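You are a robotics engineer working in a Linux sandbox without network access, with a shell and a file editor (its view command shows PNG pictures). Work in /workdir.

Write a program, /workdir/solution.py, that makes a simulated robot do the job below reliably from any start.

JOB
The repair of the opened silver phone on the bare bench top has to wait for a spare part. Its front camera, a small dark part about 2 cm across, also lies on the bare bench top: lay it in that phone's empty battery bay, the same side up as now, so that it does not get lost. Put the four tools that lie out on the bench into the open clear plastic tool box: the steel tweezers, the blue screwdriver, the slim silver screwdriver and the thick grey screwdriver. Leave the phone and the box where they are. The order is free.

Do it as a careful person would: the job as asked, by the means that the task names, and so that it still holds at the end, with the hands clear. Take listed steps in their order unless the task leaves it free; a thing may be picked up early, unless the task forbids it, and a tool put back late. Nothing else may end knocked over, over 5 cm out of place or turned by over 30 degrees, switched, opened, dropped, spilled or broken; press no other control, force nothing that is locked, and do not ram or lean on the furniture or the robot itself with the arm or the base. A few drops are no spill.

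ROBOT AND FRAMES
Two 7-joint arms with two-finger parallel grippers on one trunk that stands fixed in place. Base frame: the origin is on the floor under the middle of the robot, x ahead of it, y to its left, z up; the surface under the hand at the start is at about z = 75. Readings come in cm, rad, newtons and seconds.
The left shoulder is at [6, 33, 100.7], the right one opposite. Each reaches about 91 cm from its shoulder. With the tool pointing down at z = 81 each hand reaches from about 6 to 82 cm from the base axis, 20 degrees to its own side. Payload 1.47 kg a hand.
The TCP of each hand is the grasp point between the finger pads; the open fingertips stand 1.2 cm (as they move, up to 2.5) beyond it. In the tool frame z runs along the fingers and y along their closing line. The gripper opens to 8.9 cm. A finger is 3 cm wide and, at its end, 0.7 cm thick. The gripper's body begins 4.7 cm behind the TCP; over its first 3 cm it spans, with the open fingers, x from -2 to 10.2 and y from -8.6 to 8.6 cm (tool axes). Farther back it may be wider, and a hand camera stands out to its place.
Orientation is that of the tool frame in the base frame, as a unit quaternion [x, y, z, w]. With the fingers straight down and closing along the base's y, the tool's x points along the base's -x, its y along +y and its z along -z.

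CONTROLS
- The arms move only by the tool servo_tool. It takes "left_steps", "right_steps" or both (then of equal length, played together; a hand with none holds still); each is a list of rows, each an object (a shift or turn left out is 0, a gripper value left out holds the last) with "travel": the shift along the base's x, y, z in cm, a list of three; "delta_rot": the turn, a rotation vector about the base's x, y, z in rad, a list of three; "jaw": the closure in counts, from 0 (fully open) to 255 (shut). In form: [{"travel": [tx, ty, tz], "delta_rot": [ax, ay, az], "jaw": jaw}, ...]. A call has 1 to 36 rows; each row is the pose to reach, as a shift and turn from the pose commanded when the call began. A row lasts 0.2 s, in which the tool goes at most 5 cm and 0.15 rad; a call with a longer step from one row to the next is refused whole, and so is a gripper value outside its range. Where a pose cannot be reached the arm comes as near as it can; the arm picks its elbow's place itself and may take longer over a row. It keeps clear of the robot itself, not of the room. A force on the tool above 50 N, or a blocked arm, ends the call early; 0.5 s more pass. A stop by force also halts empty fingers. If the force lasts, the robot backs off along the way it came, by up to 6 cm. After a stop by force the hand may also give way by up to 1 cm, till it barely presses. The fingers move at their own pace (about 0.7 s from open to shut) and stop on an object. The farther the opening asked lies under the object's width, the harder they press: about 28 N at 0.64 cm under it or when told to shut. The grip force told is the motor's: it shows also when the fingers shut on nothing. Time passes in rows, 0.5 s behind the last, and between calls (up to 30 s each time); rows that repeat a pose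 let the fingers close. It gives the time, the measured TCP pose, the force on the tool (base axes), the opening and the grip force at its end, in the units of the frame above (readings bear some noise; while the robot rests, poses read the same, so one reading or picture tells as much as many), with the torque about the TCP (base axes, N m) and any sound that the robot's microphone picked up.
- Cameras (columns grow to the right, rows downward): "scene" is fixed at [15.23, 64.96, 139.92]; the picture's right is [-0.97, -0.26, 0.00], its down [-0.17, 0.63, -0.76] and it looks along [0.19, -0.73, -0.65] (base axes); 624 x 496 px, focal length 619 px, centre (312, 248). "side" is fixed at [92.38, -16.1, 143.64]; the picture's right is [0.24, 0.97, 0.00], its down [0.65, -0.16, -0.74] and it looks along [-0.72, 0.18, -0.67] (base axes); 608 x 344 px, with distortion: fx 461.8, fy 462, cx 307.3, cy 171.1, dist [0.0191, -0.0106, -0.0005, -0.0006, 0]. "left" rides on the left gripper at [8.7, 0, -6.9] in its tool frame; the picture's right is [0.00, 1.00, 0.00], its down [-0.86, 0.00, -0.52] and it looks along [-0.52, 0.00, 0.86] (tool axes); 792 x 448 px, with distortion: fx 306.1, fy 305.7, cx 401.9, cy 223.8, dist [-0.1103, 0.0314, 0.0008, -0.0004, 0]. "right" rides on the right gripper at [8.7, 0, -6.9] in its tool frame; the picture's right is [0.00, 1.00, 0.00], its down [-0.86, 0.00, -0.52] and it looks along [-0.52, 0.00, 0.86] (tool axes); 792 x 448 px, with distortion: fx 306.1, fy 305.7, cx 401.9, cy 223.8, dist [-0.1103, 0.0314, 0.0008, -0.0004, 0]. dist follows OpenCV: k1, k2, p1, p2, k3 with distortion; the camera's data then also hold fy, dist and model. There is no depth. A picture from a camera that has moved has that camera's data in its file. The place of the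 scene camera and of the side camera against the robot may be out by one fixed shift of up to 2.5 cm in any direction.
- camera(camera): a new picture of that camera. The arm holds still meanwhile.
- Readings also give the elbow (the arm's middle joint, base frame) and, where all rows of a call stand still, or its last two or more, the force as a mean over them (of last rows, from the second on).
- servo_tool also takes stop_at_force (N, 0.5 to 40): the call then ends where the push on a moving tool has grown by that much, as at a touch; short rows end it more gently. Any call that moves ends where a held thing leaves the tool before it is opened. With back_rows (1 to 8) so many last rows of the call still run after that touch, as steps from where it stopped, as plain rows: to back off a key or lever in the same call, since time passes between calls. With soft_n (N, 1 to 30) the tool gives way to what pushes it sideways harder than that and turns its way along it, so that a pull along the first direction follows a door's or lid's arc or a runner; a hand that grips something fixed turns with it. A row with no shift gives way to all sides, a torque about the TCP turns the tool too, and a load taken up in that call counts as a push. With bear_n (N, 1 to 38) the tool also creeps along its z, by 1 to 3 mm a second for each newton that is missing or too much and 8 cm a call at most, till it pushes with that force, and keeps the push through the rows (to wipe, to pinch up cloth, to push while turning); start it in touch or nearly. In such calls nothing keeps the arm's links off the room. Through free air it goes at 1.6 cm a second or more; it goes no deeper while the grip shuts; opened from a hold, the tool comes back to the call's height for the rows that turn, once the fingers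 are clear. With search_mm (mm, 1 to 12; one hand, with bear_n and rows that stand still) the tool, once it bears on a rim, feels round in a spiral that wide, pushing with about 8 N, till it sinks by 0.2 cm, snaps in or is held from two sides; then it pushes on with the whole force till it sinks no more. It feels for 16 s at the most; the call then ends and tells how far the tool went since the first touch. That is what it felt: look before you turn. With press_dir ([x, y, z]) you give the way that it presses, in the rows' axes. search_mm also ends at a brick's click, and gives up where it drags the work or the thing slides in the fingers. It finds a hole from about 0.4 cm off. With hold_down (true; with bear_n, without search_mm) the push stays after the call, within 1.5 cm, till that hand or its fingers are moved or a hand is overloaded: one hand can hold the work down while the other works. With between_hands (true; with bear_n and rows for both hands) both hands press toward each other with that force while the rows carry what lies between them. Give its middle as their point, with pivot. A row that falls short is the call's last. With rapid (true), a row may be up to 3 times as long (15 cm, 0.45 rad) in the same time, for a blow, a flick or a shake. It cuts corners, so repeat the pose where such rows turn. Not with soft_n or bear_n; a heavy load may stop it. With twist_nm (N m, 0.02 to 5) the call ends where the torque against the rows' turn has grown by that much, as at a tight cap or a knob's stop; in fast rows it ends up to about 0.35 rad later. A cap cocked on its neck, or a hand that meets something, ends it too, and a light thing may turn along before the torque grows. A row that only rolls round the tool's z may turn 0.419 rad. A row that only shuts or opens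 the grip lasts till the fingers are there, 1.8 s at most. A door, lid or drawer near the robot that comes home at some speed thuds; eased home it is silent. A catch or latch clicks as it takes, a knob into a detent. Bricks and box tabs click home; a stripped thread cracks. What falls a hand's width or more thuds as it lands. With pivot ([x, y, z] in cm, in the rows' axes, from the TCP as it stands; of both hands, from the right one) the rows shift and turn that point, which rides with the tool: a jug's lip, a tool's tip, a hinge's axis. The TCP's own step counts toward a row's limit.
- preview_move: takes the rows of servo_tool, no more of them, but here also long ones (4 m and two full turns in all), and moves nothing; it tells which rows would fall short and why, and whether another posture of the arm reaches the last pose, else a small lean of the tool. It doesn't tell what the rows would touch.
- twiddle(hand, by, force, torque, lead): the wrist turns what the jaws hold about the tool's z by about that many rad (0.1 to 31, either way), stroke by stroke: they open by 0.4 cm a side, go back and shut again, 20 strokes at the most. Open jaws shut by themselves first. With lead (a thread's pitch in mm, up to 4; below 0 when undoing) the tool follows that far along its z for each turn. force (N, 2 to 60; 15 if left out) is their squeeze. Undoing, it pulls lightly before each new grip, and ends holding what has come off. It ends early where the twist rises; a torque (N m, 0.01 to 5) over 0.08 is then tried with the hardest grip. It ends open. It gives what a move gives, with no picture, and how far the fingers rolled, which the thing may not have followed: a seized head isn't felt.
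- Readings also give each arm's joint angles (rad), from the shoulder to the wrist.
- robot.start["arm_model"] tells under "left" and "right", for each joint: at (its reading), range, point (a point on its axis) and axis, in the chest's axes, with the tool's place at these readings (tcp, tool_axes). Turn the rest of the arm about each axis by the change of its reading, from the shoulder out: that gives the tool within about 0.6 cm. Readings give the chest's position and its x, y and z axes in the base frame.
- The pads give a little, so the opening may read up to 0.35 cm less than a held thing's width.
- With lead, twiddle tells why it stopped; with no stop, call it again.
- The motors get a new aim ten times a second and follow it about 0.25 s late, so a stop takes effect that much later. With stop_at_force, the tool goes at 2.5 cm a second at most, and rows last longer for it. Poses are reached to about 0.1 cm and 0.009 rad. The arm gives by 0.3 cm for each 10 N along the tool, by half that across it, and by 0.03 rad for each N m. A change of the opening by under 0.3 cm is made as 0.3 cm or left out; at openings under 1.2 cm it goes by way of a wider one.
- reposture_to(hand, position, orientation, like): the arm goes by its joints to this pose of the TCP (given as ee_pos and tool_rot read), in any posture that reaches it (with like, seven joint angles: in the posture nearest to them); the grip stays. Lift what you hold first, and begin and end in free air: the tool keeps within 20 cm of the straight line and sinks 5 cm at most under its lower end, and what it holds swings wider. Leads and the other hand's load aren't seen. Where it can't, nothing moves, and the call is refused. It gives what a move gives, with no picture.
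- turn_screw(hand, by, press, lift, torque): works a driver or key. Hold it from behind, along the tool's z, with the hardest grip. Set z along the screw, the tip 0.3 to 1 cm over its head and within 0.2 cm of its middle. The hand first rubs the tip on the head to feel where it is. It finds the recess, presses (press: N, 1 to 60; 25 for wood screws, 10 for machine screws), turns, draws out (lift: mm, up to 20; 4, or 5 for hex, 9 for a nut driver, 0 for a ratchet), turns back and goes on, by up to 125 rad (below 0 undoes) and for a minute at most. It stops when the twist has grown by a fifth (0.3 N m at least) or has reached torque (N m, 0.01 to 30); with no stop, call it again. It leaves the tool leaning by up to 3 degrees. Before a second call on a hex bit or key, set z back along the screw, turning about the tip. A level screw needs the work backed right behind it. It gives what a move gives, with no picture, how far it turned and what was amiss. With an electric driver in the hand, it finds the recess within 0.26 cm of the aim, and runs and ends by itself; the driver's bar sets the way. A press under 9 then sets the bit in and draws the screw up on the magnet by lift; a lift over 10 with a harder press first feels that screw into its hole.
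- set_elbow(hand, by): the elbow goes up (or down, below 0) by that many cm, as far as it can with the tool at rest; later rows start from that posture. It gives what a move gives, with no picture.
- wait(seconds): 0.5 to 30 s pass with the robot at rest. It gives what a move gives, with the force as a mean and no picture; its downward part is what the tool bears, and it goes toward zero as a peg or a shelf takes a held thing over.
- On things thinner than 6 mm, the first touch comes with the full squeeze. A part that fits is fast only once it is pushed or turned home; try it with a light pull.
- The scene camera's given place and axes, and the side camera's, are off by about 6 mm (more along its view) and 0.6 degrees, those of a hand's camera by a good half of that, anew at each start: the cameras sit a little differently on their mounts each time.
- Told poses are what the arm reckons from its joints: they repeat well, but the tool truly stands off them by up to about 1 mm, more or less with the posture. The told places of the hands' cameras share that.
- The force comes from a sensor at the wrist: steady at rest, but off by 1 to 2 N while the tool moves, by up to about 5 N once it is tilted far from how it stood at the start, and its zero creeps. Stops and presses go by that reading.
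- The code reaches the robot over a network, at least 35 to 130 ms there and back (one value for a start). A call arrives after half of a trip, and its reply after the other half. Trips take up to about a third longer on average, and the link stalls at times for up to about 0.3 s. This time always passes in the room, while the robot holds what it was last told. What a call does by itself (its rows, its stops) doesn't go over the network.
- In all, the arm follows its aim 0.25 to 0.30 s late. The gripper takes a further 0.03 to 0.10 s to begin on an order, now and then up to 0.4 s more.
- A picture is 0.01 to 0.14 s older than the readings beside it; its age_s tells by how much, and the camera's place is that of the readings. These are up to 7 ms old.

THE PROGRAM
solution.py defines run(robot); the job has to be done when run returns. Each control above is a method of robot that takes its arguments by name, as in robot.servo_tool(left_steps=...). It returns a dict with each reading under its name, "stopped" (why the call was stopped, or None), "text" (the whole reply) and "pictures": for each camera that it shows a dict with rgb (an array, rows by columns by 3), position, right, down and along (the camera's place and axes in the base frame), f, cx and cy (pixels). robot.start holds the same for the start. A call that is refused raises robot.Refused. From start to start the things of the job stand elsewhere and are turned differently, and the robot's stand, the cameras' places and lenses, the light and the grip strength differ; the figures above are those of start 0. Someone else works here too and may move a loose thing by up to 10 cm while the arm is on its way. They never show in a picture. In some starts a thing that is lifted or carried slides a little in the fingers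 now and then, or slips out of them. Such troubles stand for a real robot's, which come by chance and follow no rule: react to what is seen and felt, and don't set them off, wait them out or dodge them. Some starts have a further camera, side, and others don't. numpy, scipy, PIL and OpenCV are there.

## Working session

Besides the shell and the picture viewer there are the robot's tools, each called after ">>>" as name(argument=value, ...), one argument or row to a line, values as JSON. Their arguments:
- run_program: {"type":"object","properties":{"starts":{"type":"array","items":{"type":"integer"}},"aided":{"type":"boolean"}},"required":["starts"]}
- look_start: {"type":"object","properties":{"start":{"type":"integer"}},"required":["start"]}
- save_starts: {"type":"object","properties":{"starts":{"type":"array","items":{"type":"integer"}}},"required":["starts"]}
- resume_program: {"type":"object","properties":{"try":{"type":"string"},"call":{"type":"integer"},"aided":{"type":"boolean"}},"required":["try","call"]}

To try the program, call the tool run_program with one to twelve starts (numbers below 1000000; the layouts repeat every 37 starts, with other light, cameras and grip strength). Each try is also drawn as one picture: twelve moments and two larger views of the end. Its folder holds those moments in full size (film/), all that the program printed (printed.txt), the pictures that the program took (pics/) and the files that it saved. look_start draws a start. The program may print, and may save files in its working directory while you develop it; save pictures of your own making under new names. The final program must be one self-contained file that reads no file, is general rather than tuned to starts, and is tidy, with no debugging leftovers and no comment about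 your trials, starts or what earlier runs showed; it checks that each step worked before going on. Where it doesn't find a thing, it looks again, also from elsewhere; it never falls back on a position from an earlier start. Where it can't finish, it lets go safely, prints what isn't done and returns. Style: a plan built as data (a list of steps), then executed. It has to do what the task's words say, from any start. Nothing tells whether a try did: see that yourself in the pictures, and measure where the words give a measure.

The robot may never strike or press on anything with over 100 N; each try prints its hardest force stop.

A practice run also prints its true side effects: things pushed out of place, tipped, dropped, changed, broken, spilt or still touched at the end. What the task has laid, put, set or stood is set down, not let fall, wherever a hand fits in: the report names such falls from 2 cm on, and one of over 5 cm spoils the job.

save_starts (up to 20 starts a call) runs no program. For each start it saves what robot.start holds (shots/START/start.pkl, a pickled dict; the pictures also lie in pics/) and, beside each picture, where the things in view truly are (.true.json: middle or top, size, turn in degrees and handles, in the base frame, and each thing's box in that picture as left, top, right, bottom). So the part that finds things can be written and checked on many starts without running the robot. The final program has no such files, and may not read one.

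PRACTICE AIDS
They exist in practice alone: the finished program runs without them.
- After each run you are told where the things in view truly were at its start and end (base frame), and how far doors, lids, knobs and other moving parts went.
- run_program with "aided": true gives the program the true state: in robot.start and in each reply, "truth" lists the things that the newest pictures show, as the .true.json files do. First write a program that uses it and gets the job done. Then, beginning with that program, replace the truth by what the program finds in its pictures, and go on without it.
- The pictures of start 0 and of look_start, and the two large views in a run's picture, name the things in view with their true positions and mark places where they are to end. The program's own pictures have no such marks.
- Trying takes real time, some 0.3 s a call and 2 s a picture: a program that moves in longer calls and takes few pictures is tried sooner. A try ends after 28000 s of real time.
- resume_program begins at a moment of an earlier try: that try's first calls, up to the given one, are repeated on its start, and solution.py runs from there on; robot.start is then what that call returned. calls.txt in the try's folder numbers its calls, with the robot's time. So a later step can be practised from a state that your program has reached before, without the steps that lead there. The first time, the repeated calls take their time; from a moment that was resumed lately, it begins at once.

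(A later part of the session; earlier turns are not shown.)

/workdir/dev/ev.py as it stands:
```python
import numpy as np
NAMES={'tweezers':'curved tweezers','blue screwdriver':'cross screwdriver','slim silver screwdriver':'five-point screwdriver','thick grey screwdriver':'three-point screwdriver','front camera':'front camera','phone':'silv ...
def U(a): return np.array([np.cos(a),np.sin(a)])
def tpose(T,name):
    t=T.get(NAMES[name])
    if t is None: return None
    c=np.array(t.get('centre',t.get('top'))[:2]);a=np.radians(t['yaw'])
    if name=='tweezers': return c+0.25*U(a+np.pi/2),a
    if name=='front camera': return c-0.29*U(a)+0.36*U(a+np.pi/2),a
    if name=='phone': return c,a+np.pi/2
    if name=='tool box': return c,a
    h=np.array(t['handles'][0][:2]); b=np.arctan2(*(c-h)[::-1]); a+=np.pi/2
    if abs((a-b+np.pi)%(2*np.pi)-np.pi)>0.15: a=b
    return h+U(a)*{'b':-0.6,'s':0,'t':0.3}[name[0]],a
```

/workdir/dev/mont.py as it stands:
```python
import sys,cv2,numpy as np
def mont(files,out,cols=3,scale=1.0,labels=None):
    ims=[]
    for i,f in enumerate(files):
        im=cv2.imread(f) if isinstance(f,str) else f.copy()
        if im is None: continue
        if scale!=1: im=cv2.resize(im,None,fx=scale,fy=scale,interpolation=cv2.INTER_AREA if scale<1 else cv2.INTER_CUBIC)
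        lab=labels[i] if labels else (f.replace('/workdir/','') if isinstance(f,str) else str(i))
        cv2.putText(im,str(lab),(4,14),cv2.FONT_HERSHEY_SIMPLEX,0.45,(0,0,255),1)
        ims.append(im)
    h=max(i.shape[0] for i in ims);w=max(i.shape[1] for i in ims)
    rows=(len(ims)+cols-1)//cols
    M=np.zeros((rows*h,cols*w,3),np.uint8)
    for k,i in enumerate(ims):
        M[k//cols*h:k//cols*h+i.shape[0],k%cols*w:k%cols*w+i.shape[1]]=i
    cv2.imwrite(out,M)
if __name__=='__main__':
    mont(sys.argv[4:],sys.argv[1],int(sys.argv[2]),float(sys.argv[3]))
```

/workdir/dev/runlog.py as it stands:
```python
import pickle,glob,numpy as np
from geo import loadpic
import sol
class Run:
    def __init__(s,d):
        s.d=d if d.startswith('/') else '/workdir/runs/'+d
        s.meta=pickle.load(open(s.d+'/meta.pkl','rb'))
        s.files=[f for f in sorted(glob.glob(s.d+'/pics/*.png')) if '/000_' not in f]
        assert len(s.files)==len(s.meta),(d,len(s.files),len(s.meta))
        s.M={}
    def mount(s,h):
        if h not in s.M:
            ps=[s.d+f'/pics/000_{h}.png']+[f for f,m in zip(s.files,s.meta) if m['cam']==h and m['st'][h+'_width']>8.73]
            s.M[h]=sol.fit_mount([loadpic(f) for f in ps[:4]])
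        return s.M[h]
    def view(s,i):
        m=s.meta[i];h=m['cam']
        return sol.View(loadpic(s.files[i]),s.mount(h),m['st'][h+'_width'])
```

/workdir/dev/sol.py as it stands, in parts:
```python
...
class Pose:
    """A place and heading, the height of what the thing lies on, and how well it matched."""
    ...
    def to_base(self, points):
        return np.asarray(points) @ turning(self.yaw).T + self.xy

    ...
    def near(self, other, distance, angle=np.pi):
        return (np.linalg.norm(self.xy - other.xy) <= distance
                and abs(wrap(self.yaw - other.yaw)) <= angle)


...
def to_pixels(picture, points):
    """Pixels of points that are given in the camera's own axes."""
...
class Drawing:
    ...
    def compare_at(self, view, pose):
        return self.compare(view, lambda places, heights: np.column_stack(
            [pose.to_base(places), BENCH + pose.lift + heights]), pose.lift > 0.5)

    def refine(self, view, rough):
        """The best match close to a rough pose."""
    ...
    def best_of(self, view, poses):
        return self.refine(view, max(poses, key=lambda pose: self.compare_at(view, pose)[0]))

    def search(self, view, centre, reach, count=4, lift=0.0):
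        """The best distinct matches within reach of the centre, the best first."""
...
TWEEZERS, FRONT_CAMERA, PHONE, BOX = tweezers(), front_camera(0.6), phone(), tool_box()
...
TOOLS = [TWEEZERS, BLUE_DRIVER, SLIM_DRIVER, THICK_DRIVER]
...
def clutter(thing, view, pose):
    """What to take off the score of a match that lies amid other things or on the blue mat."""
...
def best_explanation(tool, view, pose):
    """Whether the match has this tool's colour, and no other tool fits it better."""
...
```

>>> run_program(
  starts=[111,113,120,121,126,127,129,131,132,137],
  aided=true,
)

```text
start 111: the program ran to its end; ended at 256 s after 120 calls; force stops 0; side effects: none; picture: runs/022_start111/film.png
truly, at the start (base frame, cm): front camera middle [34.2, 19.1, 75.2], turned -177.0 degrees; silver housing battery bay top [41.6, 28.9, 75.1], turned -90.0 degrees; curved tweezers middle [31.5, 7.9, 75.1], turned -160.0 degrees; clear tool box top [35.8, -30.6, 75.2], turned 174.0 degrees; five-point screwdriver middle [36.2, -5.0, 75.6], turned -90.0 degrees; cross screwdriver middle [36.8, 0.0, 75.7], turned -91.0 degrees; three-point screwdriver middle [36.8, -10.0, 75.8], turned -90.0 degrees; fan rotor middle [54.7, 36.0, 115.6], turned to -0.2 degrees (shut 0.0, open 360.0); tilting fan head middle [54.7, 38.9, 115.7], turned to -0.0 degrees (shut 0.0, open 30.0); fan dial middle [51.6, 43.1, 95.1], turned to 0.0 degrees (shut 0.0, open 120.0); three-point screwdriver swivel middle [31.3, -10.0, 75.9], turned to -0.0 degrees (shut 0.0, open 360.0); logic board middle [42.9, 27.1, 75.3], turned -90.0 degrees; flat screwdriver swivel middle [43.6, -28.2, 75.9], turned to 0.0 degrees (shut 0.0, open 360.0); flat screwdriver middle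 [38.3, -27.3, 75.9], turned 81.0 degrees; rear camera middle [48.1, 25.9, 75.3], turned -90.0 degrees; speaker module middle [36.9, 26.0, 75.3], turned -90.0 degrees
truly, at the end (base frame, cm): front camera middle [39.6, 28.6, 75.3], turned -90.0 degrees; silver housing battery bay top [41.6, 28.9, 75.1], turned -90.0 degrees; curved tweezers middle [35.0, -32.1, 76.3], turned -8.0 degrees; clear tool box top [35.7, -30.5, 75.2], turned 174.0 degrees; five-point screwdriver middle [35.9, -27.6, 75.8], turned -102.0 degrees; cross screwdriver middle [34.7, -33.0, 76.8], turned -96.0 degrees; three-point screwdriver middle [35.1, -30.1, 77.0], turned -95.0 degrees; cotton wad middle [41.0, -32.9, 75.8]; tweezer arm middle [34.2, -31.7, 76.7], turned to 3.2 degrees (shut 0.0, open 3.0); brass-capped screwdriver swivel middle [42.8, -29.5, 75.8], turned to -4.0 degrees (shut 0.0, open 360.0); ring magnet middle [36.9, -31.7, 75.7], turned 174.0 degrees; tool box lid middle [34.7, -40.7, 76.1], turned to 188.0 degrees (shut 0.0, open 188.0); flat screwdriver swivel middle [43.6, -28.0, 75.9], turned to -0.0 degrees (shut 0.0, open 360.0); brass-capped screwdriver middle [36.8, -28.9, 75.7], turned 84.0 degrees; tool box middle [35.8, -30.4, 76.2], turned 174.0 degrees; flat screwdriver middle [38.4, -26.8, 75.9], turned 77.0 degrees
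truly, parts that move: fan rotor turns from 0 (shut) to 360 (open) degrees: -0.2 at the start, -0.2 to -0.2 on the way, -0.2 at the end; tilting fan head turns from 0 (shut) to 30 (open) degrees: -0 at the start, -0 to -0 on the way, -0 at the end; fan dial turns from 0 (shut) to 120 (open) degrees: 0 at the start, 0 to 0 on the way, 0 at the end; three-point screwdriver swivel turns from 0 (shut) to 360 (open) degrees: -0 at the start, -0.9 to 0.3 on the way, -0.9 at the end; flat screwdriver swivel turns from 0 (shut) to 360 (open) degrees: 0 at the start, -0.1 to 0 on the way, -0 at the end; five-point screwdriver swivel turns from 0 (shut) to 360 (open) degrees: 0.1 at the start, -0.5 to 48.9 on the way, 48.9 at the end; brass-capped screwdriver swivel turns from 0 (shut) to 360 (open) degrees: -0.2 at the start, -4 to 0.6 on the way, -4 at the end; tool box lid turns from 0 (shut) to 188 (open) degrees: 188 at the start, 188 to 188 on the way, 188 at the end
3 lines []

start 113: the program ran to its end; ended at 273 s after 122 calls; force stops 0; side effects: none; picture: runs/022_start113/film.png
truly, at the start (base frame, cm): front camera middle [39.1, 16.0, 75.2], turned -26.0 degrees; silver housing battery bay top [41.6, 23.9, 75.1], turned -90.0 degrees; curved tweezers middle [45.6, 5.7, 75.1], turned 80.0 degrees; clear tool box top [44.3, -27.9, 75.2], turned 71.0 degrees; five-point screwdriver middle [36.2, -10.0, 75.6], turned -90.0 degrees; cross screwdriver middle [36.8, -5.0, 75.7], turned -91.0 degrees; three-point screwdriver middle [37.2, -14.0, 75.8], turned -97.0 degrees; fan rotor middle [54.7, 30.9, 115.6], turned to -0.2 degrees (shut 0.0, open 360.0); tilting fan head middle [54.7, 33.9, 115.7], turned to -0.0 degrees (shut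 0.0, open 30.0); fan dial middle [51.6, 38.1, 95.1], turned to 0.0 degrees (shut 0.0, open 120.0); rubber press block middle [46.1, -21.1, 75.6], turned 71.0 degrees; tweezer arm middle [45.2, 4.8, 75.5], turned to 3.2 degrees (shut 0.0, open 3.0); logic board middle [42.9, 22.1, 75.3], turned -90.0 degrees; rear camera middle [48.1, 20.9, 75.3], turned -90.0 degrees; tool box lid middle [34.6, -24.5, 76.2], turned to 188.0 degrees (shut 0.0, open 188.0); tool box middle [44.4, -28.0, 76.2], turned 71.0 degrees
truly, at the end (base frame, cm): front camera middle [40.4, 23.5, 75.3], turned -1.0 degrees; silver housing battery bay top [41.6, 23.9, 75.1], turned -90.0 degrees; curved tweezers middle [42.5, -26.6, 76.3], turned -109.0 degrees; clear tool box top [44.2, -27.8, 75.2], turned 71.0 degrees; five-point screwdriver middle [46.8, -28.8, 76.6], turned 152.0 degrees; cross screwdriver middle [41.9, -25.8, 76.8], turned 160.0 degrees; three-point screwdriver middle [44.8, -26.6, 77.0], turned 160.0 degrees; brass-capped screwdriver swivel middle [43.2, -34.8, 75.8], turned to -0.3 degrees (shut 0.0, open 360.0); flat screwdriver swivel middle [44.8, -35.9, 75.9], turned to -0.1 degrees (shut 0.0, open 360.0); cotton wad middle [40.6, -32.4, 75.8]; flat screwdriver middle [46.9, -31.0, 75.9], turned -23.0 degrees; brass-capped screwdriver middle [45.9, -29.4, 75.7], turned -27.0 degrees; ring magnet middle [42.8, -28.6, 75.7], turned 70.0 degrees; tweezer arm middle [43.1, -25.8, 76.7], turned to 3.2 degrees (shut 0.0, open 3.0); tool box middle [44.3, -27.9, 76.2], turned 71.0 degrees; tool box lid middle [34.5, -24.5, 76.1], turned to 188.0 degrees (shut 0.0, open 188.0)
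truly, parts that move: fan rotor turns from 0 (shut) to 360 (open) degrees: -0.2 at the start, -0.2 to -0.2 on the way, -0.2 at the end; tilting fan head turns from 0 (shut) to 30 (open) degrees: -0 at the start, -0 to -0 on the way, -0 at the end; fan dial turns from 0 (shut) to 120 (open) degrees: 0 at the start, 0 to 0 on the way, 0 at the end; tweezer arm turns from 0 (shut) to 3 (open) degrees: 3.2 at the start, -0 to 3.2 on the way, 3.2 at the end; tool box lid turns from 0 (shut) to 188 (open) degrees: 188 at the start, 188 to 188 on the way, 188 at the end; three-point screwdriver swivel turns from 0 (shut) to 360 (open) degrees: 0 at the start, -17.5 to 0 on the way, -17.5 at the end; brass-capped screwdriver swivel turns from 0 (shut) to 360 (open) degrees: 0 at the start, -0.3 to 1.7 on the way, -0.3 at the end; flat screwdriver swivel turns from 0 (shut) to 360 (open) degrees: -0 at the start, -0.1 to -0 on the way, -0.1 at the end
1 lines []

start 120: the program ran to its end; ended at 276 s after 119 calls; force stops 0; side effects: none; picture: runs/022_start120/film.png
truly, at the start (base frame, cm): front camera middle [38.3, 10.4, 75.2], turned -42.0 degrees; silver housing battery bay top [41.6, 18.9, 75.1], turned -90.0 degrees; curved tweezers middle [47.4, 6.2, 75.1], turned 67.0 degrees; clear tool box top [40.5, -39.7, 75.2], turned 79.0 degrees; five-point screwdriver middle [36.2, -15.0, 75.6], turned -90.0 degrees; cross screwdriver middle [36.8, -10.0, 75.7], turned -91.0 degrees; three-point screwdriver middle [36.8, -20.0, 75.8], turned -90.0 degrees; fan rotor middle [54.7, 25.9, 115.6], turned to -0.2 degrees (shut 0.0, open 360.0); tweezer arm middle [46.8, 5.4, 75.5], turned to 3.2 degrees (shut 0.0, open 3.0); fan dial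 middle [51.6, 33.1, 95.1], turned to 0.0 degrees (shut 0.0, open 120.0); rear camera middle [48.1, 15.9, 75.3], turned -90.0 degrees; tilting fan head middle [54.7, 28.9, 115.7], turned to -0.0 degrees (shut 0.0, open 30.0); logic board middle [42.9, 17.1, 75.3], turned -90.0 degrees; opened phone middle [42.0, 18.0, 75.3], turned -90.0 degrees; speaker module middle [37.0, 16.0, 75.3], turned -90.0 degrees; speaker module middle [64.9, 5.6, 80.0], turned -85.0 degrees
truly, at the end (base frame, cm): front camera middle [40.3, 18.6, 75.3], turned -1.0 degrees; silver housing battery bay top [41.6, 18.9, 75.1], turned -90.0 degrees; curved tweezers middle [47.4, 6.2, 75.1], turned 67.0 degrees; clear tool box top [40.3, -39.6, 75.2], turned 81.0 degrees; five-point screwdriver middle [43.1, -40.0, 76.6], turned 159.0 degrees; cross screwdriver middle [38.1, -38.4, 76.8], turned 173.0 degrees; three-point screwdriver middle [40.8, -39.2, 77.0], turned 169.0 degrees; three-point screwdriver swivel middle [41.7, -33.8, 76.9], turned to -0.3 degrees (shut 0.0, open 360.0); cross screwdriver swivel middle [38.9, -32.8, 76.9], turned to -36.1 degrees (shut 0.0, open 360.0); five-point screwdriver swivel middle [45.1, -33.8, 76.1], turned to 26.9 degrees (shut 0.0, open 360.0); rubber press block middle [40.9, -32.5, 75.6], turned 81.0 degrees; tool box middle [40.4, -39.6, 76.2], turned 81.0 degrees; ring magnet middle [39.0, -40.6, 75.7], turned 80.0 degrees; brass-capped screwdriver middle [42.2, -40.8, 75.7], turned -18.0 degrees; flat screwdriver middle [43.5, -42.3, 75.9], turned -14.0 degrees; cotton wad middle [37.5, -44.7, 75.9]
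truly, parts that move: fan rotor turns from 0 (shut) to 360 (open) degrees: -0.2 at the start, -0.2 to -0.2 on the way, -0.2 at the end; tweezer arm turns from 0 (shut) to 3 (open) degrees: 3.2 at the start, 3.2 to 3.2 on the way, 3.2 at the end; fan dial turns from 0 (shut) to 120 (open) degrees: 0 at the start, 0 to 0 on the way, 0 at the end; tilting fan head turns from 0 (shut) to 30 (open) degrees: -0 at the start, -0 to -0 on the way, -0 at the end; three-point screwdriver swivel turns from 0 (shut) to 360 (open) degrees: -0 at the start, -4.2 to -0 on the way, -0.3 at the end; five-point screwdriver swivel turns from 0 (shut) to 360 (open) degrees: 0.1 at the start, -24 to 26.9 on the way, 26.9 at the end; cross screwdriver swivel turns from 0 (shut) to 360 (open) degrees: 0.1 at the start, -36.5 to 0.1 on the way, -36.1 at the end; tool box lid turns from 0 (shut) to 188 (open) degrees: 188 at the start, 188 to 188 on the way, 188 at the end
3 lines ['Not done: tweezers into the tool box.']

start 121: the program ran to its end; ended at 259 s after 113 calls; force stops 0; side effects: none; picture: runs/022_start121/film.png
truly, at the start (base frame, cm): front camera middle [39.1, 13.7, 75.2], turned 7.0 degrees; silver housing battery bay top [41.6, 23.9, 75.1], turned -90.0 degrees; curved tweezers middle [39.9, 5.0, 75.1], turned 42.0 degrees; clear tool box top [42.6, -37.2, 75.2], turned -22.0 degrees; five-point screwdriver middle [36.2, -10.0, 75.6], turned -90.0 degrees; cross screwdriver middle [36.8, -5.0, 75.7], turned -91.0 degrees; three-point screwdriver middle [36.8, -15.0, 75.8], turned -90.0 degrees; tool box lid middle [46.4, -27.7, 76.2], turned to 188.0 degrees (shut 0.0, open 188.0); three-point screwdriver swivel middle [31.2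, -15.0, 75.9], turned to -0.0 degrees (shut 0.0, open 360.0); fan rotor middle [54.7, 30.9, 115.6], turned to -0.2 degrees (shut 0.0, open 360.0); five-point screwdriver swivel middle [29.7, -10.0, 75.9], turned to 0.1 degrees (shut 0.0, open 360.0); cotton wad middle [38.3, -33.4, 75.9]; cross screwdriver swivel middle [31.1, -4.9, 75.8], turned to 0.1 degrees (shut 0.0, open 360.0); ring magnet middle [41.9, -35.8, 75.7], turned -23.0 degrees; tilting fan head middle [54.7, 33.9, 115.7], turned to -0.0 degrees (shut 0.0, open 30.0); brass-capped screwdriver swivel middle [35.7, -35.7, 75.8], turned to -0.1 degrees (shut 0.0, open 360.0)
truly, at the end (base frame, cm): front camera middle [40.2, 23.6, 75.3], turned -1.0 degrees; silver housing battery bay top [41.6, 23.9, 75.1], turned -90.0 degrees; curved tweezers middle [44.0, -35.7, 76.3], turned 158.0 degrees; clear tool box top [42.8, -37.0, 75.2], turned -21.0 degrees; five-point screwdriver middle [41.9, -39.8, 75.8], turned 66.0 degrees; cross screwdriver middle [44.9, -34.6, 76.8], turned 70.0 degrees; three-point screwdriver middle [44.0, -37.4, 77.0], turned 69.0 degrees; tweezer arm middle [44.8, -36.3, 76.7], turned to 3.2 degrees (shut 0.0, open 3.0); ring magnet middle [42.0, -35.6, 75.7], turned -21.0 degrees; tool box middle [42.7, -37.1, 76.2], turned -21.0 degrees; brass-capped screwdriver middle [41.4, -38.3, 75.7], turned -112.0 degrees; three-point screwdriver swivel middle [49.2, -39.4, 76.9], turned to 0.1 degrees (shut 0.0, open 360.0); cotton wad middle [38.3, -33.3, 75.8]; flat screwdriver middle [39.3, -39.9, 75.9], turned -117.0 degrees; cross screwdriver swivel middle [50.2, -36.6, 76.9], turned to -17.7 degrees (shut 0.0, open 360.0); brass-capped screwdriver swivel middle [35.8, -36.1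, 75.8], turned to -3.3 degrees (shut 0.0, open 360.0)
truly, parts that move: tool box lid turns from 0 (shut) to 188 (open) degrees: 188 at the start, 188 to 188 on the way, 188 at the end; three-point screwdriver swivel turns from 0 (shut) to 360 (open) degrees: -0 at the start, -0 to 0.3 on the way, 0.1 at the end; fan rotor turns from 0 (shut) to 360 (open) degrees: -0.2 at the start, -0.2 to -0.2 on the way, -0.2 at the end; five-point screwdriver swivel turns from 0 (shut) to 360 (open) degrees: 0.1 at the start, -29.4 to 30 on the way, 29.8 at the end; cross screwdriver swivel turns from 0 (shut) to 360 (open) degrees: 0.1 at the start, -17.8 to 0.1 on the way, -17.7 at the end; tilting fan head turns from 0 (shut) to 30 (open) degrees: -0 at the start, -0 to -0 on the way, -0 at the end; brass-capped screwdriver swivel turns from 0 (shut) to 360 (open) degrees: -0.1 at the start, -3.3 to 1.5 on the way, -3.3 at the end; fan dial turns from 0 (shut) to 120 (open) degrees: 0 at the start, 0 to 0 on the way, 0 at the end
0 lines []

start 126: the program ran to its end; ended at 255 s after 117 calls; force stops 0; side effects: none; picture: runs/022_start126/film.png
truly, at the start (base frame, cm): front camera middle [37.8, 9.7, 75.2], turned -13.0 degrees; silver housing battery bay top [41.6, 18.9, 75.1], turned -90.0 degrees; curved tweezers middle [48.3, -10.6, 75.1], turned 49.0 degrees; clear tool box top [35.5, -39.0, 75.2], turned -148.0 degrees; five-point screwdriver middle [36.2, -15.0, 75.6], turned -90.0 degrees; cross screwdriver middle [36.8, -10.0, 75.7], turned -91.0 degrees; three-point screwdriver middle [36.8, -20.0, 75.8], turned -90.0 degrees; fan rotor middle [54.7, 25.9, 115.6], turned to -0.2 degrees (shut 0.0, open 360.0); tilting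 fan head middle [54.7, 28.9, 115.7], turned to -0.0 degrees (shut 0.0, open 30.0); fan dial middle [51.6, 33.1, 95.1], turned to 0.0 degrees (shut 0.0, open 120.0); speaker module middle [64.9, 5.6, 80.0], turned -85.0 degrees; rear camera middle [48.1, 15.9, 75.3], turned -90.0 degrees; speaker module middle [66.2, 5.1, 79.3], turned -82.0 degrees; flat screwdriver swivel middle [40.1, -32.3, 75.9], turned to 0.0 degrees (shut 0.0, open 360.0); brass-capped screwdriver swivel middle [40.7, -34.3, 75.8], turned to -0.2 degrees (shut 0.0, open 360.0); logic board middle [42.9, 17.1, 75.3], turned -90.0 degrees
truly, at the end (base frame, cm): front camera middle [40.3, 18.5, 75.3], turned -1.0 degrees; silver housing battery bay top [41.6, 18.9, 75.1], turned -90.0 degrees; curved tweezers middle [36.0, -41.1, 76.3], turned 32.0 degrees; clear tool box top [35.5, -39.1, 75.2], turned -147.0 degrees; five-point screwdriver middle [34.3, -36.7, 76.6], turned -67.0 degrees; cross screwdriver middle [36.4, -41.8, 76.8], turned -58.0 degrees; three-point screwdriver middle [34.9, -39.4, 77.0], turned -58.0 degrees; cotton wad middle [41.2, -37.8, 75.8]; brass-capped screwdriver swivel middle [40.6, -34.3, 75.8], turned to -0.3 degrees (shut 0.0, open 360.0); flat screwdriver swivel middle [40.1, -32.4, 75.9], turned to -0.0 degrees (shut 0.0, open 360.0); flat screwdriver middle [35.4, -35.0, 75.9], turned 119.0 degrees; brass-capped screwdriver middle [35.1, -36.8, 75.7], turned 114.0 degrees; tweezer arm middle [35.1, -41.3, 76.7], turned to 3.2 degrees (shut 0.0, open 3.0); ring magnet middle [37.1, -39.3, 75.7], turned -148.0 degrees; tool box middle [35.4, -39.0, 76.2], turned -147.0 degrees; tool box lid middle [41.1, -47.8, 76.1], turned to 188.0 degrees (shut 0.0,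 open 188.0)
truly, parts that move: fan rotor turns from 0 (shut) to 360 (open) degrees: -0.2 at the start, -0.2 to -0.2 on the way, -0.2 at the end; tilting fan head turns from 0 (shut) to 30 (open) degrees: -0 at the start, -0 to -0 on the way, -0 at the end; fan dial turns from 0 (shut) to 120 (open) degrees: 0 at the start, 0 to 0 on the way, 0 at the end; flat screwdriver swivel turns from 0 (shut) to 360 (open) degrees: 0 at the start, 0 to 0 on the way, -0 at the end; brass-capped screwdriver swivel turns from 0 (shut) to 360 (open) degrees: -0.2 at the start, -0.7 to 0.8 on the way, -0.3 at the end; tool box lid turns from 0 (shut) to 188 (open) degrees: 188 at the start, 188 to 188 on the way, 188 at the end; tweezer arm turns from 0 (shut) to 3 (open) degrees: 3.2 at the start, -0 to 3.2 on the way, 3.2 at the end; cross screwdriver swivel turns from 0 (shut) to 360 (open) degrees: 0.1 at the start, -2.5 to 2.8 on the way, 2.8 at the end
2 lines []

start 127: the program ran to its end; ended at 267 s after 112 calls; force stops 0; side effects: none; picture: runs/022_start127/film.png
truly, at the start (base frame, cm): front camera middle [35.9, 17.5, 75.2], turned -35.0 degrees; silver housing battery bay top [41.6, 28.9, 75.1], turned -90.0 degrees; curved tweezers middle [31.1, 6.3, 75.1], turned 152.0 degrees; clear tool box top [38.0, -30.9, 75.2], turned -33.0 degrees; five-point screwdriver middle [36.2, -5.0, 75.6], turned -90.0 degrees; cross screwdriver middle [36.8, 0.0, 75.7], turned -91.0 degrees; three-point screwdriver middle [36.8, -10.0, 75.8], turned -90.0 degrees; fan rotor middle [54.7, 35.9, 115.6], turned to -0.2 degrees (shut 0.0, open 360.0); tilting fan head middle [54.7, 38.9, 115.7], turned to -0.0 degrees (shut 0.0, open 30.0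); fan dial middle [51.6, 43.1, 95.1], turned to 0.0 degrees (shut 0.0, open 120.0); rear camera middle [48.1, 25.9, 75.3], turned -90.0 degrees; logic board middle [42.9, 27.1, 75.3], turned -90.0 degrees; three-point screwdriver swivel middle [31.3, -10.0, 75.9], turned to -0.0 degrees (shut 0.0, open 360.0); opened phone middle [42.0, 28.0, 75.3], turned -90.0 degrees; tool box lid middle [43.6, -22.3, 76.2], turned to 188.0 degrees (shut 0.0, open 188.0); speaker module middle [37.0, 26.0, 75.3], turned -90.0 degrees
truly, at the end (base frame, cm): front camera middle [40.4, 28.5, 75.3], turned -1.0 degrees; silver housing battery bay top [41.6, 28.9, 75.1], turned -90.0 degrees; curved tweezers middle [40.1, -29.5, 76.3], turned 149.0 degrees; clear tool box top [38.2, -30.7, 75.2], turned -32.0 degrees; five-point screwdriver middle [37.0, -33.4, 76.5], turned 50.0 degrees; cross screwdriver middle [41.4, -28.4, 76.0], turned 27.0 degrees; three-point screwdriver middle [39.2, -31.4, 77.0], turned 59.0 degrees; three-point screwdriver swivel middle [43.9, -34.3, 76.9], turned to 0.0 degrees (shut 0.0, open 360.0); cross screwdriver swivel middle [45.8, -32.0, 76.9], turned to 69.5 degrees (shut 0.0, open 360.0); five-point screwdriver swivel middle [42.0, -37.6, 76.1], turned to 73.3 degrees (shut 0.0, open 360.0); tweezer arm middle [40.8, -30.2, 76.7], turned to 3.2 degrees (shut 0.0, open 3.0); rubber press block middle [44.5, -34.0, 75.6], turned -32.0 degrees; tool box middle [38.2, -30.8, 76.2], turned -32.0 degrees; brass-capped screwdriver middle [36.3, -32.0, 75.7], turned -130.0 degrees; ring magnet middle [37.8, -29.2, 75.7], turned -33.0 degrees; flat screwdriver middle [34.4, -32.7, 75.9], turned -127.0 degrees
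truly, parts that move: fan rotor turns from 0 (shut) to 360 (open) degrees: -0.2 at the start, -0.2 to -0.2 on the way, -0.2 at the end; tilting fan head turns from 0 (shut) to 30 (open) degrees: -0 at the start, -0 to -0 on the way, -0 at the end; fan dial turns from 0 (shut) to 120 (open) degrees: 0 at the start, 0 to 0 on the way, 0 at the end; three-point screwdriver swivel turns from 0 (shut) to 360 (open) degrees: -0 at the start, -0 to 1.4 on the way, 0 at the end; tool box lid turns from 0 (shut) to 188 (open) degrees: 188 at the start, 188 to 188 on the way, 188 at the end; five-point screwdriver swivel turns from 0 (shut) to 360 (open) degrees: 0.1 at the start, -0.1 to 73.3 on the way, 73.3 at the end; brass-capped screwdriver swivel turns from 0 (shut) to 360 (open) degrees: -0.1 at the start, -0.1 to 2.4 on the way, -0 at the end; flat screwdriver swivel turns from 0 (shut) to 360 (open) degrees: 0 at the start, -0.5 to 0 on the way, -0 at the end
0 lines []

start 129: the program ran to its end; ended at 277 s after 117 calls; force stops 0; side effects: none; picture: runs/022_start129/film.png
truly, at the start (base frame, cm): front camera middle [37.7, 8.6, 75.2], turned 154.0 degrees; silver housing battery bay top [41.6, 18.9, 75.1], turned -90.0 degrees; curved tweezers middle [42.4, -1.0, 75.1], turned 175.0 degrees; clear tool box top [42.1, -38.2, 75.2], turned 26.0 degrees; five-point screwdriver middle [36.2, -15.0, 75.6], turned -90.0 degrees; cross screwdriver middle [36.8, -10.0, 75.7], turned -91.0 degrees; three-point screwdriver middle [36.8, -20.0, 75.8], turned -90.0 degrees; fan rotor middle [54.7, 25.9, 115.6], turned to -0.2 degrees (shut 0.0, open 360.0); tilting fan head middle [54.7, 28.9, 115.7], turned to -0.0 degrees (shut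 0.0, open 30.0); tweezer arm middle [43.3, -1.3, 75.5], turned to 3.2 degrees (shut 0.0, open 3.0); fan dial middle [51.6, 33.1, 95.1], turned to 0.0 degrees (shut 0.0, open 120.0); rear camera middle [48.1, 15.9, 75.3], turned -90.0 degrees; logic board middle [42.9, 17.1, 75.3], turned -90.0 degrees; speaker module middle [64.9, 5.6, 80.0], turned -85.0 degrees; opened phone middle [42.0, 18.0, 75.3], turned -90.0 degrees; speaker module middle [37.0, 16.0, 75.3], turned -90.0 degrees
truly, at the end (base frame, cm): front camera middle [39.8, 19.3, 75.3], turned 179.0 degrees; silver housing battery bay top [41.6, 18.9, 75.1], turned -90.0 degrees; curved tweezers middle [41.4, -35.5, 76.4], turned -152.0 degrees; clear tool box top [42.1, -38.2, 75.2], turned 26.0 degrees; five-point screwdriver middle [43.7, -40.6, 76.6], turned 105.0 degrees; cross screwdriver middle [41.4, -33.9, 76.0], turned 59.0 degrees; three-point screwdriver middle [43.4, -37.6, 77.0], turned 116.0 degrees; tweezer arm middle [42.4, -35.3, 76.7], turned to 3.2 degrees (shut 0.0, open 3.0); three-point screwdriver swivel middle [48.4, -35.2, 76.9], turned to -0.2 degrees (shut 0.0, open 360.0); cross screwdriver swivel middle [46.5, -31.5, 76.9], turned to 28.9 degrees (shut 0.0, open 360.0); ring magnet middle [40.6, -37.8, 75.7], turned 26.0 degrees; tool box middle [42.1, -38.3, 76.2], turned 26.0 degrees; brass-capped screwdriver middle [42.2, -40.5, 75.7], turned -72.0 degrees; cotton wad middle [36.3, -38.9, 75.8]; flat screwdriver middle [41.8, -42.4, 75.9], turned -68.0 degrees; rubber press block middle [48.2, -34.6, 75.6], turned 27.0 degrees
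truly, parts that move: fan rotor turns from 0 (shut) to 360 (open) degrees: -0.2 at the start, -0.2 to -0.2 on the way, -0.2 at the end; tilting fan head turns from 0 (shut) to 30 (open) degrees: -0 at the start, -0 to -0 on the way, -0 at the end; tweezer arm turns from 0 (shut) to 3 (open) degrees: 3.2 at the start, 2.3 to 3.2 on the way, 3.2 at the end; fan dial turns from 0 (shut) to 120 (open) degrees: 0 at the start, 0 to 0 on the way, 0 at the end; tool box lid turns from 0 (shut) to 188 (open) degrees: 188 at the start, 188 to 188 on the way, 188 at the end; three-point screwdriver swivel turns from 0 (shut) to 360 (open) degrees: -0 at the start, -0.2 to -0 on the way, -0.2 at the end; brass-capped screwdriver swivel turns from 0 (shut) to 360 (open) degrees: -0.1 at the start, -0.3 to 1.2 on the way, -0.3 at the end; flat screwdriver swivel turns from 0 (shut) to 360 (open) degrees: 0 at the start, -0.1 to 0 on the way, -0.1 at the end
2 lines []

start 131: the program ran to its end; ended at 252 s after 109 calls; force stops 0; side effects: none; picture: runs/022_start131/film.png
truly, at the start (base frame, cm): front camera middle [34.8, 15.7, 75.2], turned 7.0 degrees; silver housing battery bay top [41.6, 23.9, 75.1], turned -90.0 degrees; curved tweezers middle [43.8, 3.0, 75.1], turned 44.0 degrees; clear tool box top [39.9, -28.4, 75.2], turned 156.0 degrees; five-point screwdriver middle [36.2, -10.0, 75.6], turned -90.0 degrees; cross screwdriver middle [36.8, -5.0, 75.7], turned -91.0 degrees; three-point screwdriver middle [36.8, -15.0, 75.8], turned -90.0 degrees; logic board middle [42.9, 22.1, 75.3], turned -90.0 degrees; rear camera middle [48.1, 20.9, 75.3], turned -90.0 degrees; tweezer arm middle [42.9, 2.6, 75.5], turned to 3.2 degrees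 (shut 0.0, open 3.0); opened phone middle [42.0, 23.0, 75.3], turned -90.0 degrees; speaker module middle [37.0, 21.0, 75.3], turned -90.0 degrees; fan dial middle [51.6, 38.1, 95.1], turned to 0.0 degrees (shut 0.0, open 120.0); fan rotor middle [54.7, 30.9, 115.6], turned to -0.2 degrees (shut 0.0, open 360.0); speaker module middle [64.9, 10.6, 80.0], turned -85.0 degrees; tilting fan head middle [54.7, 33.9, 115.7], turned to -0.0 degrees (shut 0.0, open 30.0)
truly, at the end (base frame, cm): front camera middle [40.2, 23.6, 75.3], turned -1.0 degrees; silver housing battery bay top [41.6, 23.9, 75.1], turned -90.0 degrees; curved tweezers middle [38.5, -30.0, 76.3], turned -23.0 degrees; clear tool box top [39.9, -28.3, 75.2], turned 156.0 degrees; five-point screwdriver middle [41.3, -26.0, 76.6], turned -124.0 degrees; cross screwdriver middle [38.0, -30.7, 76.8], turned -112.0 degrees; three-point screwdriver middle [39.6, -28.0, 77.0], turned -114.0 degrees; cotton wad middle [44.1, -32.3, 75.8]; tweezer arm middle [37.8, -29.4, 76.7], turned to 3.2 degrees (shut 0.0, open 3.0); tool box lid middle [35.7, -37.7, 76.1], turned to 188.0 degrees (shut 0.0, open 188.0); ring magnet middle [40.6, -29.8, 75.7], turned 155.0 degrees; brass-capped screwdriver swivel middle [46.7, -30.0, 75.8], turned to -0.2 degrees (shut 0.0, open 360.0); tool box middle [40.0, -28.2, 76.2], turned 156.0 degrees; brass-capped screwdriver middle [41.6, -26.8, 75.7], turned 58.0 degrees; flat screwdriver swivel middle [48.0, -28.5, 75.9], turned to -0.0 degrees (shut 0.0, open 360.0); flat screwdriver middle [43.3, -26.0, 75.9], turned 62.0 degrees
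truly, parts that move: tweezer arm turns from 0 (shut) to 3 (open) degrees: 3.2 at the start, -0 to 3.2 on the way, 3.2 at the end; fan dial turns from 0 (shut) to 120 (open) degrees: 0 at the start, 0 to 0 on the way, 0 at the end; fan rotor turns from 0 (shut) to 360 (open) degrees: -0.2 at the start, -0.2 to -0.2 on the way, -0.2 at the end; tilting fan head turns from 0 (shut) to 30 (open) degrees: -0 at the start, -0 to -0 on the way, -0 at the end; three-point screwdriver swivel turns from 0 (shut) to 360 (open) degrees: -0 at the start, -0.2 to 0.3 on the way, -0.2 at the end; flat screwdriver swivel turns from 0 (shut) to 360 (open) degrees: 0 at the start, 0 to 0 on the way, -0 at the end; brass-capped screwdriver swivel turns from 0 (shut) to 360 (open) degrees: -0.2 at the start, -0.2 to 0.7 on the way, -0.2 at the end; tool box lid turns from 0 (shut) to 188 (open) degrees: 188 at the start, 188 to 188 on the way, 188 at the end
0 lines []

start 132: the program ran to its end; ended at 274 s after 120 calls; force stops 0; side effects: none; picture: runs/022_start132/film.png
truly, at the start (base frame, cm): front camera middle [37.7, 9.2, 75.2], turned -96.0 degrees; silver housing battery bay top [41.6, 18.9, 75.1], turned -90.0 degrees; curved tweezers middle [32.7, 4.7, 75.1], turned -6.0 degrees; clear tool box top [41.5, -39.6, 75.2], turned 8.0 degrees; five-point screwdriver middle [36.2, -15.0, 75.6], turned -90.0 degrees; cross screwdriver middle [36.8, -10.0, 75.7], turned -91.0 degrees; three-point screwdriver middle [36.8, -20.0, 75.8], turned -90.0 degrees; fan rotor middle [54.7, 25.9, 115.6], turned to -0.2 degrees (shut 0.0, open 360.0); tilting fan head middle [54.7, 28.9, 115.7], turned to -0.0 degrees (shut 0.0, open 30.0); fan dial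 middle [51.6, 33.1, 95.1], turned to 0.0 degrees (shut 0.0, open 120.0); tool box lid middle [40.1, -29.4, 76.2], turned to 188.0 degrees (shut 0.0, open 188.0); three-point screwdriver swivel middle [31.2, -20.0, 75.9], turned to -0.0 degrees (shut 0.0, open 360.0); rubber press block middle [48.4, -38.1, 75.6], turned 8.0 degrees; ring magnet middle [40.2, -38.7, 75.7], turned 7.0 degrees; tool box middle [41.5, -39.7, 76.2], turned 8.0 degrees; cotton wad middle [35.8, -38.5, 75.9]
truly, at the end (base frame, cm): front camera middle [39.7, 18.7, 75.3], turned -91.0 degrees; silver housing battery bay top [41.6, 18.9, 75.1], turned -90.0 degrees; curved tweezers middle [41.8, -37.7, 76.3], turned -173.0 degrees; clear tool box top [41.5, -39.5, 75.2], turned 8.0 degrees; five-point screwdriver middle [42.0, -42.4, 76.5], turned 90.0 degrees; cross screwdriver middle [42.4, -36.7, 76.8], turned 98.0 degrees; three-point screwdriver middle [42.8, -39.7, 77.0], turned 99.0 degrees; tweezer arm middle [42.8, -37.8, 76.7], turned to 3.2 degrees (shut 0.0, open 3.0); cross screwdriver swivel middle [48.0, -35.9, 76.9], turned to -0.0 degrees (shut 0.0, open 360.0); three-point screwdriver swivel middle [48.2, -38.8, 76.9], turned to -0.5 degrees (shut 0.0, open 360.0); ring magnet middle [40.2, -38.7, 75.7], turned 8.0 degrees; tool box middle [41.6, -39.7, 76.2], turned 8.0 degrees; tool box lid middle [40.0, -29.4, 76.1], turned to 188.0 degrees (shut 0.0, open 188.0); cotton wad middle [35.8, -38.4, 75.8]; brass-capped screwdriver middle [40.9, -41.7, 75.7], turned -89.0 degrees; rubber press block middle [48.4, -38.0, 75.6], turned 9.0 degrees
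truly, parts that move: fan rotor turns from 0 (shut) to 360 (open) degrees: -0.2 at the start, -0.2 to -0.2 on the way, -0.2 at the end; tilting fan head turns from 0 (shut) to 30 (open) degrees: -0 at the start, -0 to -0 on the way, -0 at the end; fan dial turns from 0 (shut) to 120 (open) degrees: 0 at the start, 0 to 0 on the way, 0 at the end; tool box lid turns from 0 (shut) to 188 (open) degrees: 188 at the start, 188 to 188 on the way, 188 at the end; three-point screwdriver swivel turns from 0 (shut) to 360 (open) degrees: -0 at the start, -0.6 to -0 on the way, -0.5 at the end; five-point screwdriver swivel turns from 0 (shut) to 360 (open) degrees: 0.1 at the start, 0.1 to 66.9 on the way, 66.9 at the end; brass-capped screwdriver swivel turns from 0 (shut) to 360 (open) degrees: -0.1 at the start, -0.1 to 1.1 on the way, 0 at the end; flat screwdriver swivel turns from 0 (shut) to 360 (open) degrees: 0 at the start, -0.1 to 0.1 on the way, 0.1 at the end
2 lines []

start 137: the program ran to its end; ended at 321 s after 143 calls; force stops 0; side effects: none; picture: runs/022_start137/film.png
truly, at the start (base frame, cm): front camera middle [34.2, 13.3, 75.2], turned 154.0 degrees; silver housing battery bay top [41.6, 23.9, 75.1], turned -90.0 degrees; curved tweezers middle [45.1, 14.5, 75.1], turned 3.0 degrees; clear tool box top [32.3, -29.0, 75.2], turned 1.0 degrees; five-point screwdriver middle [36.2, -10.0, 75.6], turned -90.0 degrees; cross screwdriver middle [36.8, -5.0, 75.7], turned -91.0 degrees; three-point screwdriver middle [37.2, -14.9, 76.6], turned -91.0 degrees; fan rotor middle [54.7, 30.9, 115.6], turned to -0.2 degrees (shut 0.0, open 360.0); tilting fan head middle [54.7, 33.9, 115.7], turned to -0.0 degrees (shut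 0.0, open 30.0); fan dial middle [51.6, 38.1, 95.1], turned to 0.0 degrees (shut 0.0, open 120.0); three-point screwdriver swivel middle [31.7, -14.8, 77.5], turned to -0.0 degrees (shut 0.0, open 360.0); tool box lid middle [32.1, -18.7, 76.1], turned to 188.0 degrees (shut 0.0, open 188.0); rubber press block middle [39.3, -28.3, 75.6], turned 1.0 degrees; tool box middle [32.3, -29.1, 76.2], turned 1.0 degrees; ring magnet middle [31.1, -28.0, 75.7], turned 0.0 degrees; five-point screwdriver swivel middle [29.7, -10.0, 75.9], turned to 0.1 degrees (shut 0.0, open 360.0)
truly, at the end (base frame, cm): front camera middle [39.8, 24.3, 75.3], turned 180.0 degrees; silver housing battery bay top [41.6, 23.9, 75.1], turned -90.0 degrees; curved tweezers middle [32.3, -26.9, 76.3], turned -179.0 degrees; clear tool box top [32.4, -28.7, 75.2], turned 3.0 degrees; five-point screwdriver middle [32.7, -31.6, 76.5], turned 70.0 degrees; cross screwdriver middle [33.4, -25.9, 76.8], turned 92.0 degrees; three-point screwdriver middle [33.6, -29.0, 77.0], turned 86.0 degrees; three-point screwdriver swivel middle [39.1, -29.3, 76.9], turned to 38.8 degrees (shut 0.0, open 360.0); five-point screwdriver swivel middle [39.2, -32.2, 76.1], turned to 33.2 degrees (shut 0.0, open 360.0); cross screwdriver swivel middle [39.1, -25.7, 76.9], turned to -0.0 degrees (shut 0.0, open 360.0); rubber press block middle [39.5, -27.9, 75.6], turned 3.0 degrees; tweezer arm middle [33.2, -27.2, 76.7], turned to 3.2 degrees (shut 0.0, open 3.0); tool box middle [32.4, -28.9, 76.2], turned 3.0 degrees; brass-capped screwdriver middle [31.6, -30.9, 75.7], turned -95.0 degrees; flat screwdriver middle [30.4, -32.5, 75.9], turned -93.0 degrees; ring magnet middle [31.2, -27.7, 75.7], turned 2.0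 degrees
truly, parts that move: fan rotor turns from 0 (shut) to 360 (open) degrees: -0.2 at the start, -0.2 to -0.2 on the way, -0.2 at the end; tilting fan head turns from 0 (shut) to 30 (open) degrees: -0 at the start, -0 to -0 on the way, -0 at the end; fan dial turns from 0 (shut) to 120 (open) degrees: 0 at the start, 0 to 0 on the way, 0 at the end; three-point screwdriver swivel turns from 0 (shut) to 360 (open) degrees: -0 at the start, -0 to 45.2 on the way, 38.8 at the end; tool box lid turns from 0 (shut) to 188 (open) degrees: 188 at the start, 188 to 188 on the way, 188 at the end; five-point screwdriver swivel turns from 0 (shut) to 360 (open) degrees: 0.1 at the start, -30.3 to 33.2 on the way, 33.2 at the end; flat screwdriver swivel turns from 0 (shut) to 360 (open) degrees: 0 at the start, -0.2 to 0.8 on the way, 0.1 at the end; brass-capped screwdriver swivel turns from 0 (shut) to 360 (open) degrees: -0.1 at the start, -0.1 to 2 on the way, 0.1 at the end
1 lines []
```

```bash
cd /workdir; for d in runs/022_*; do echo -n "${d#runs/}: "; grep -E "SETBACK|CONFIRM False" $d/dev.txt | cut -c1-70 | sed 's/SETBACK the//' | tr '\n' '|'; echo; done; cd dev; cat > t19.py <<'E'
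import sys,cv2,re
from runlog import *
from sol import *
from ev import *
from mont import mont
TH={t.name:t for t in TOOLS+[FRONT_CAMERA]}
R=Run(sys.argv[1]); nm=sys.argv[2]; th=TH[nm]; ims=[]
for i,m in enumerate(R.meta):
    if m['tag'] in ('survey:','survey:'+nm,'pick:'+nm) and len(ims)<6:
        P=Pose(*tpose(m['T'],nm)); v=R.view(i); p=th.drawing.refine(v,P); vis=th.drawing.compare_at(v,p)[1]
        if vis<0.3: continue
        s=th.drawing.search(v,np.array([46.0, np.clip(v.place[1], -30, 12)]),25,8)
        in_line = [Pose(p.to_base((shift, 0)), p.yaw + turn) for shift, turn in product(np.arange(-6, 6.1, 0.3), (0, np.pi))]
        print(i,m['tag'],round(p.score,2),'vis',round(vis,2),'clutter',round(clutter(th,v,p),2),th in TOOLS and best_explanation(th,v,p),[round(o.drawing.best_of(v,in_line).score,2).item() for o in TOOLS],'rank',[k for k,q in enumerate(s) if q.near(p,1,0.2)])
        c=to_pixels(v.picture,(np.r_[P.xy,75]-v.place)@v.axes).astype(int); im=cv2.copyMakeBorder(cv2.imread(R.files[i]),200,200,200,200,0)
        ims.append(im[c[1]+200-80:c[1]+200+80,c[0]+200-90:c[0]+200+90])
mont(ims,'/tmp/m.png',3,1.8)
E
python3 t19.py 022_start120 tweezers
```

```text
022_start111:  front camera had moved| front camera lay otherwise than expected| front camera lay otherwise than expected|
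022_start113:  thick grey screwdriver first had to be drawn into the open|
022_start120: 
022_start121: 
022_start126:  front camera had moved| front camera lay otherwise than expected|
022_start127: 
022_start129:  tweezers had moved| tweezers lay otherwise than expected|
022_start131: 
022_start132:  tweezers had moved| tweezers lay otherwise than expected|
022_start137:  fingers met something beside the thick grey screwdriver|CONFIRM False true in holder [ 3.8 14.4] 1 z 76.5 tilt 90|
1 survey: 0.58 vis 1.0 clutter 0.0 True [0.58, 0.23, 0.3, 0.36] rank [0]
8 survey:tweezers 0.6 vis 1.0 clutter 0.0 True [0.6, 0.23, 0.31, 0.36] rank [0]
9 survey:tweezers 0.45 vis 0.31 clutter 0.0 False [0.46, 0.2, 0.28, 0.36] rank []
11 survey:tweezers 0.61 vis 1.0 clutter 0.0 True [0.61, 0.32, 0.32, 0.33] rank [0]
12 survey:tweezers 0.48 vis 0.69 clutter 0.0 True [0.5, 0.45, 0.33, 0.37] rank []
33 survey:tweezers 0.59 vis 1.0 clutter 0.0 True [0.59, 0.24, 0.3, 0.4] rank [0]
```

View /tmp/m.png

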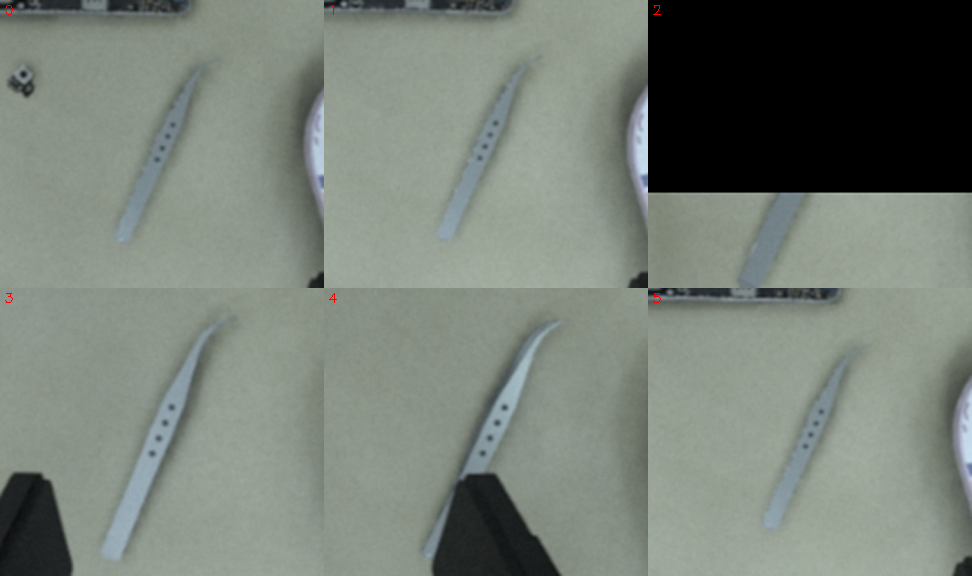

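>>> save_starts(
  starts=[148,149,150,151,152,153,154,155,156,157,158,159,160,161,162,163,164,165,166,167],
)

```text
shots/148: start.pkl, pics/000_scene.true.json, pics/000_right.true.json, pics/000_left.true.json, pics/000_side.true.json
shots/149: start.pkl, pics/000_scene.true.json, pics/000_right.true.json, pics/000_left.true.json, pics/000_side.true.json
shots/150: start.pkl, pics/000_scene.true.json, pics/000_right.true.json, pics/000_left.true.json, pics/000_side.true.json
shots/151: start.pkl, pics/000_scene.true.json, pics/000_right.true.json, pics/000_left.true.json, pics/000_side.true.json
shots/152: start.pkl, pics/000_scene.true.json, pics/000_right.true.json, pics/000_left.true.json, pics/000_side.true.json
shots/153: start.pkl, pics/000_scene.true.json, pics/000_right.true.json, pics/000_left.true.json, pics/000_side.true.json
shots/154: start.pkl, pics/000_scene.true.json, pics/000_right.true.json, pics/000_left.true.json, pics/000_side.true.json
shots/155: start.pkl, pics/000_scene.true.json, pics/000_right.true.json, pics/000_left.true.json, pics/000_side.true.json
shots/156: start.pkl, pics/000_scene.true.json, pics/000_right.true.json, pics/000_left.true.json, pics/000_side.true.json
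shots/157: start.pkl, pics/000_scene.true.json, pics/000_right.true.json, pics/000_left.true.json, pics/000_side.true.json
shots/158: start.pkl, pics/000_scene.true.json, pics/000_right.true.json, pics/000_left.true.json, pics/000_side.true.json
shots/159: start.pkl, pics/000_scene.true.json, pics/000_right.true.json, pics/000_left.true.json, pics/000_side.true.json
shots/160: start.pkl, pics/000_scene.true.json, pics/000_right.true.json, pics/000_left.true.json, pics/000_side.true.json
shots/161: start.pkl, pics/000_scene.true.json, pics/000_right.true.json, pics/000_left.true.json, pics/000_side.true.json
shots/162: start.pkl, pics/000_scene.true.json, pics/000_right.true.json, pics/000_left.true.json, pics/000_side.true.json
shots/163: start.pkl, pics/000_scene.true.json, pics/000_right.true.json, pics/000_left.true.json, pics/000_side.true.json
shots/164: start.pkl, pics/000_scene.true.json, pics/000_right.true.json, pics/000_left.true.json, pics/000_side.true.json
shots/165: start.pkl, pics/000_scene.true.json, pics/000_right.true.json, pics/000_left.true.json, pics/000_side.true.json
shots/166: start.pkl, pics/000_scene.true.json, pics/000_right.true.json, pics/000_left.true.json, pics/000_side.true.json
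shots/167: start.pkl, pics/000_scene.true.json, pics/000_right.true.json, pics/000_left.true.json, pics/000_side.true.json
```

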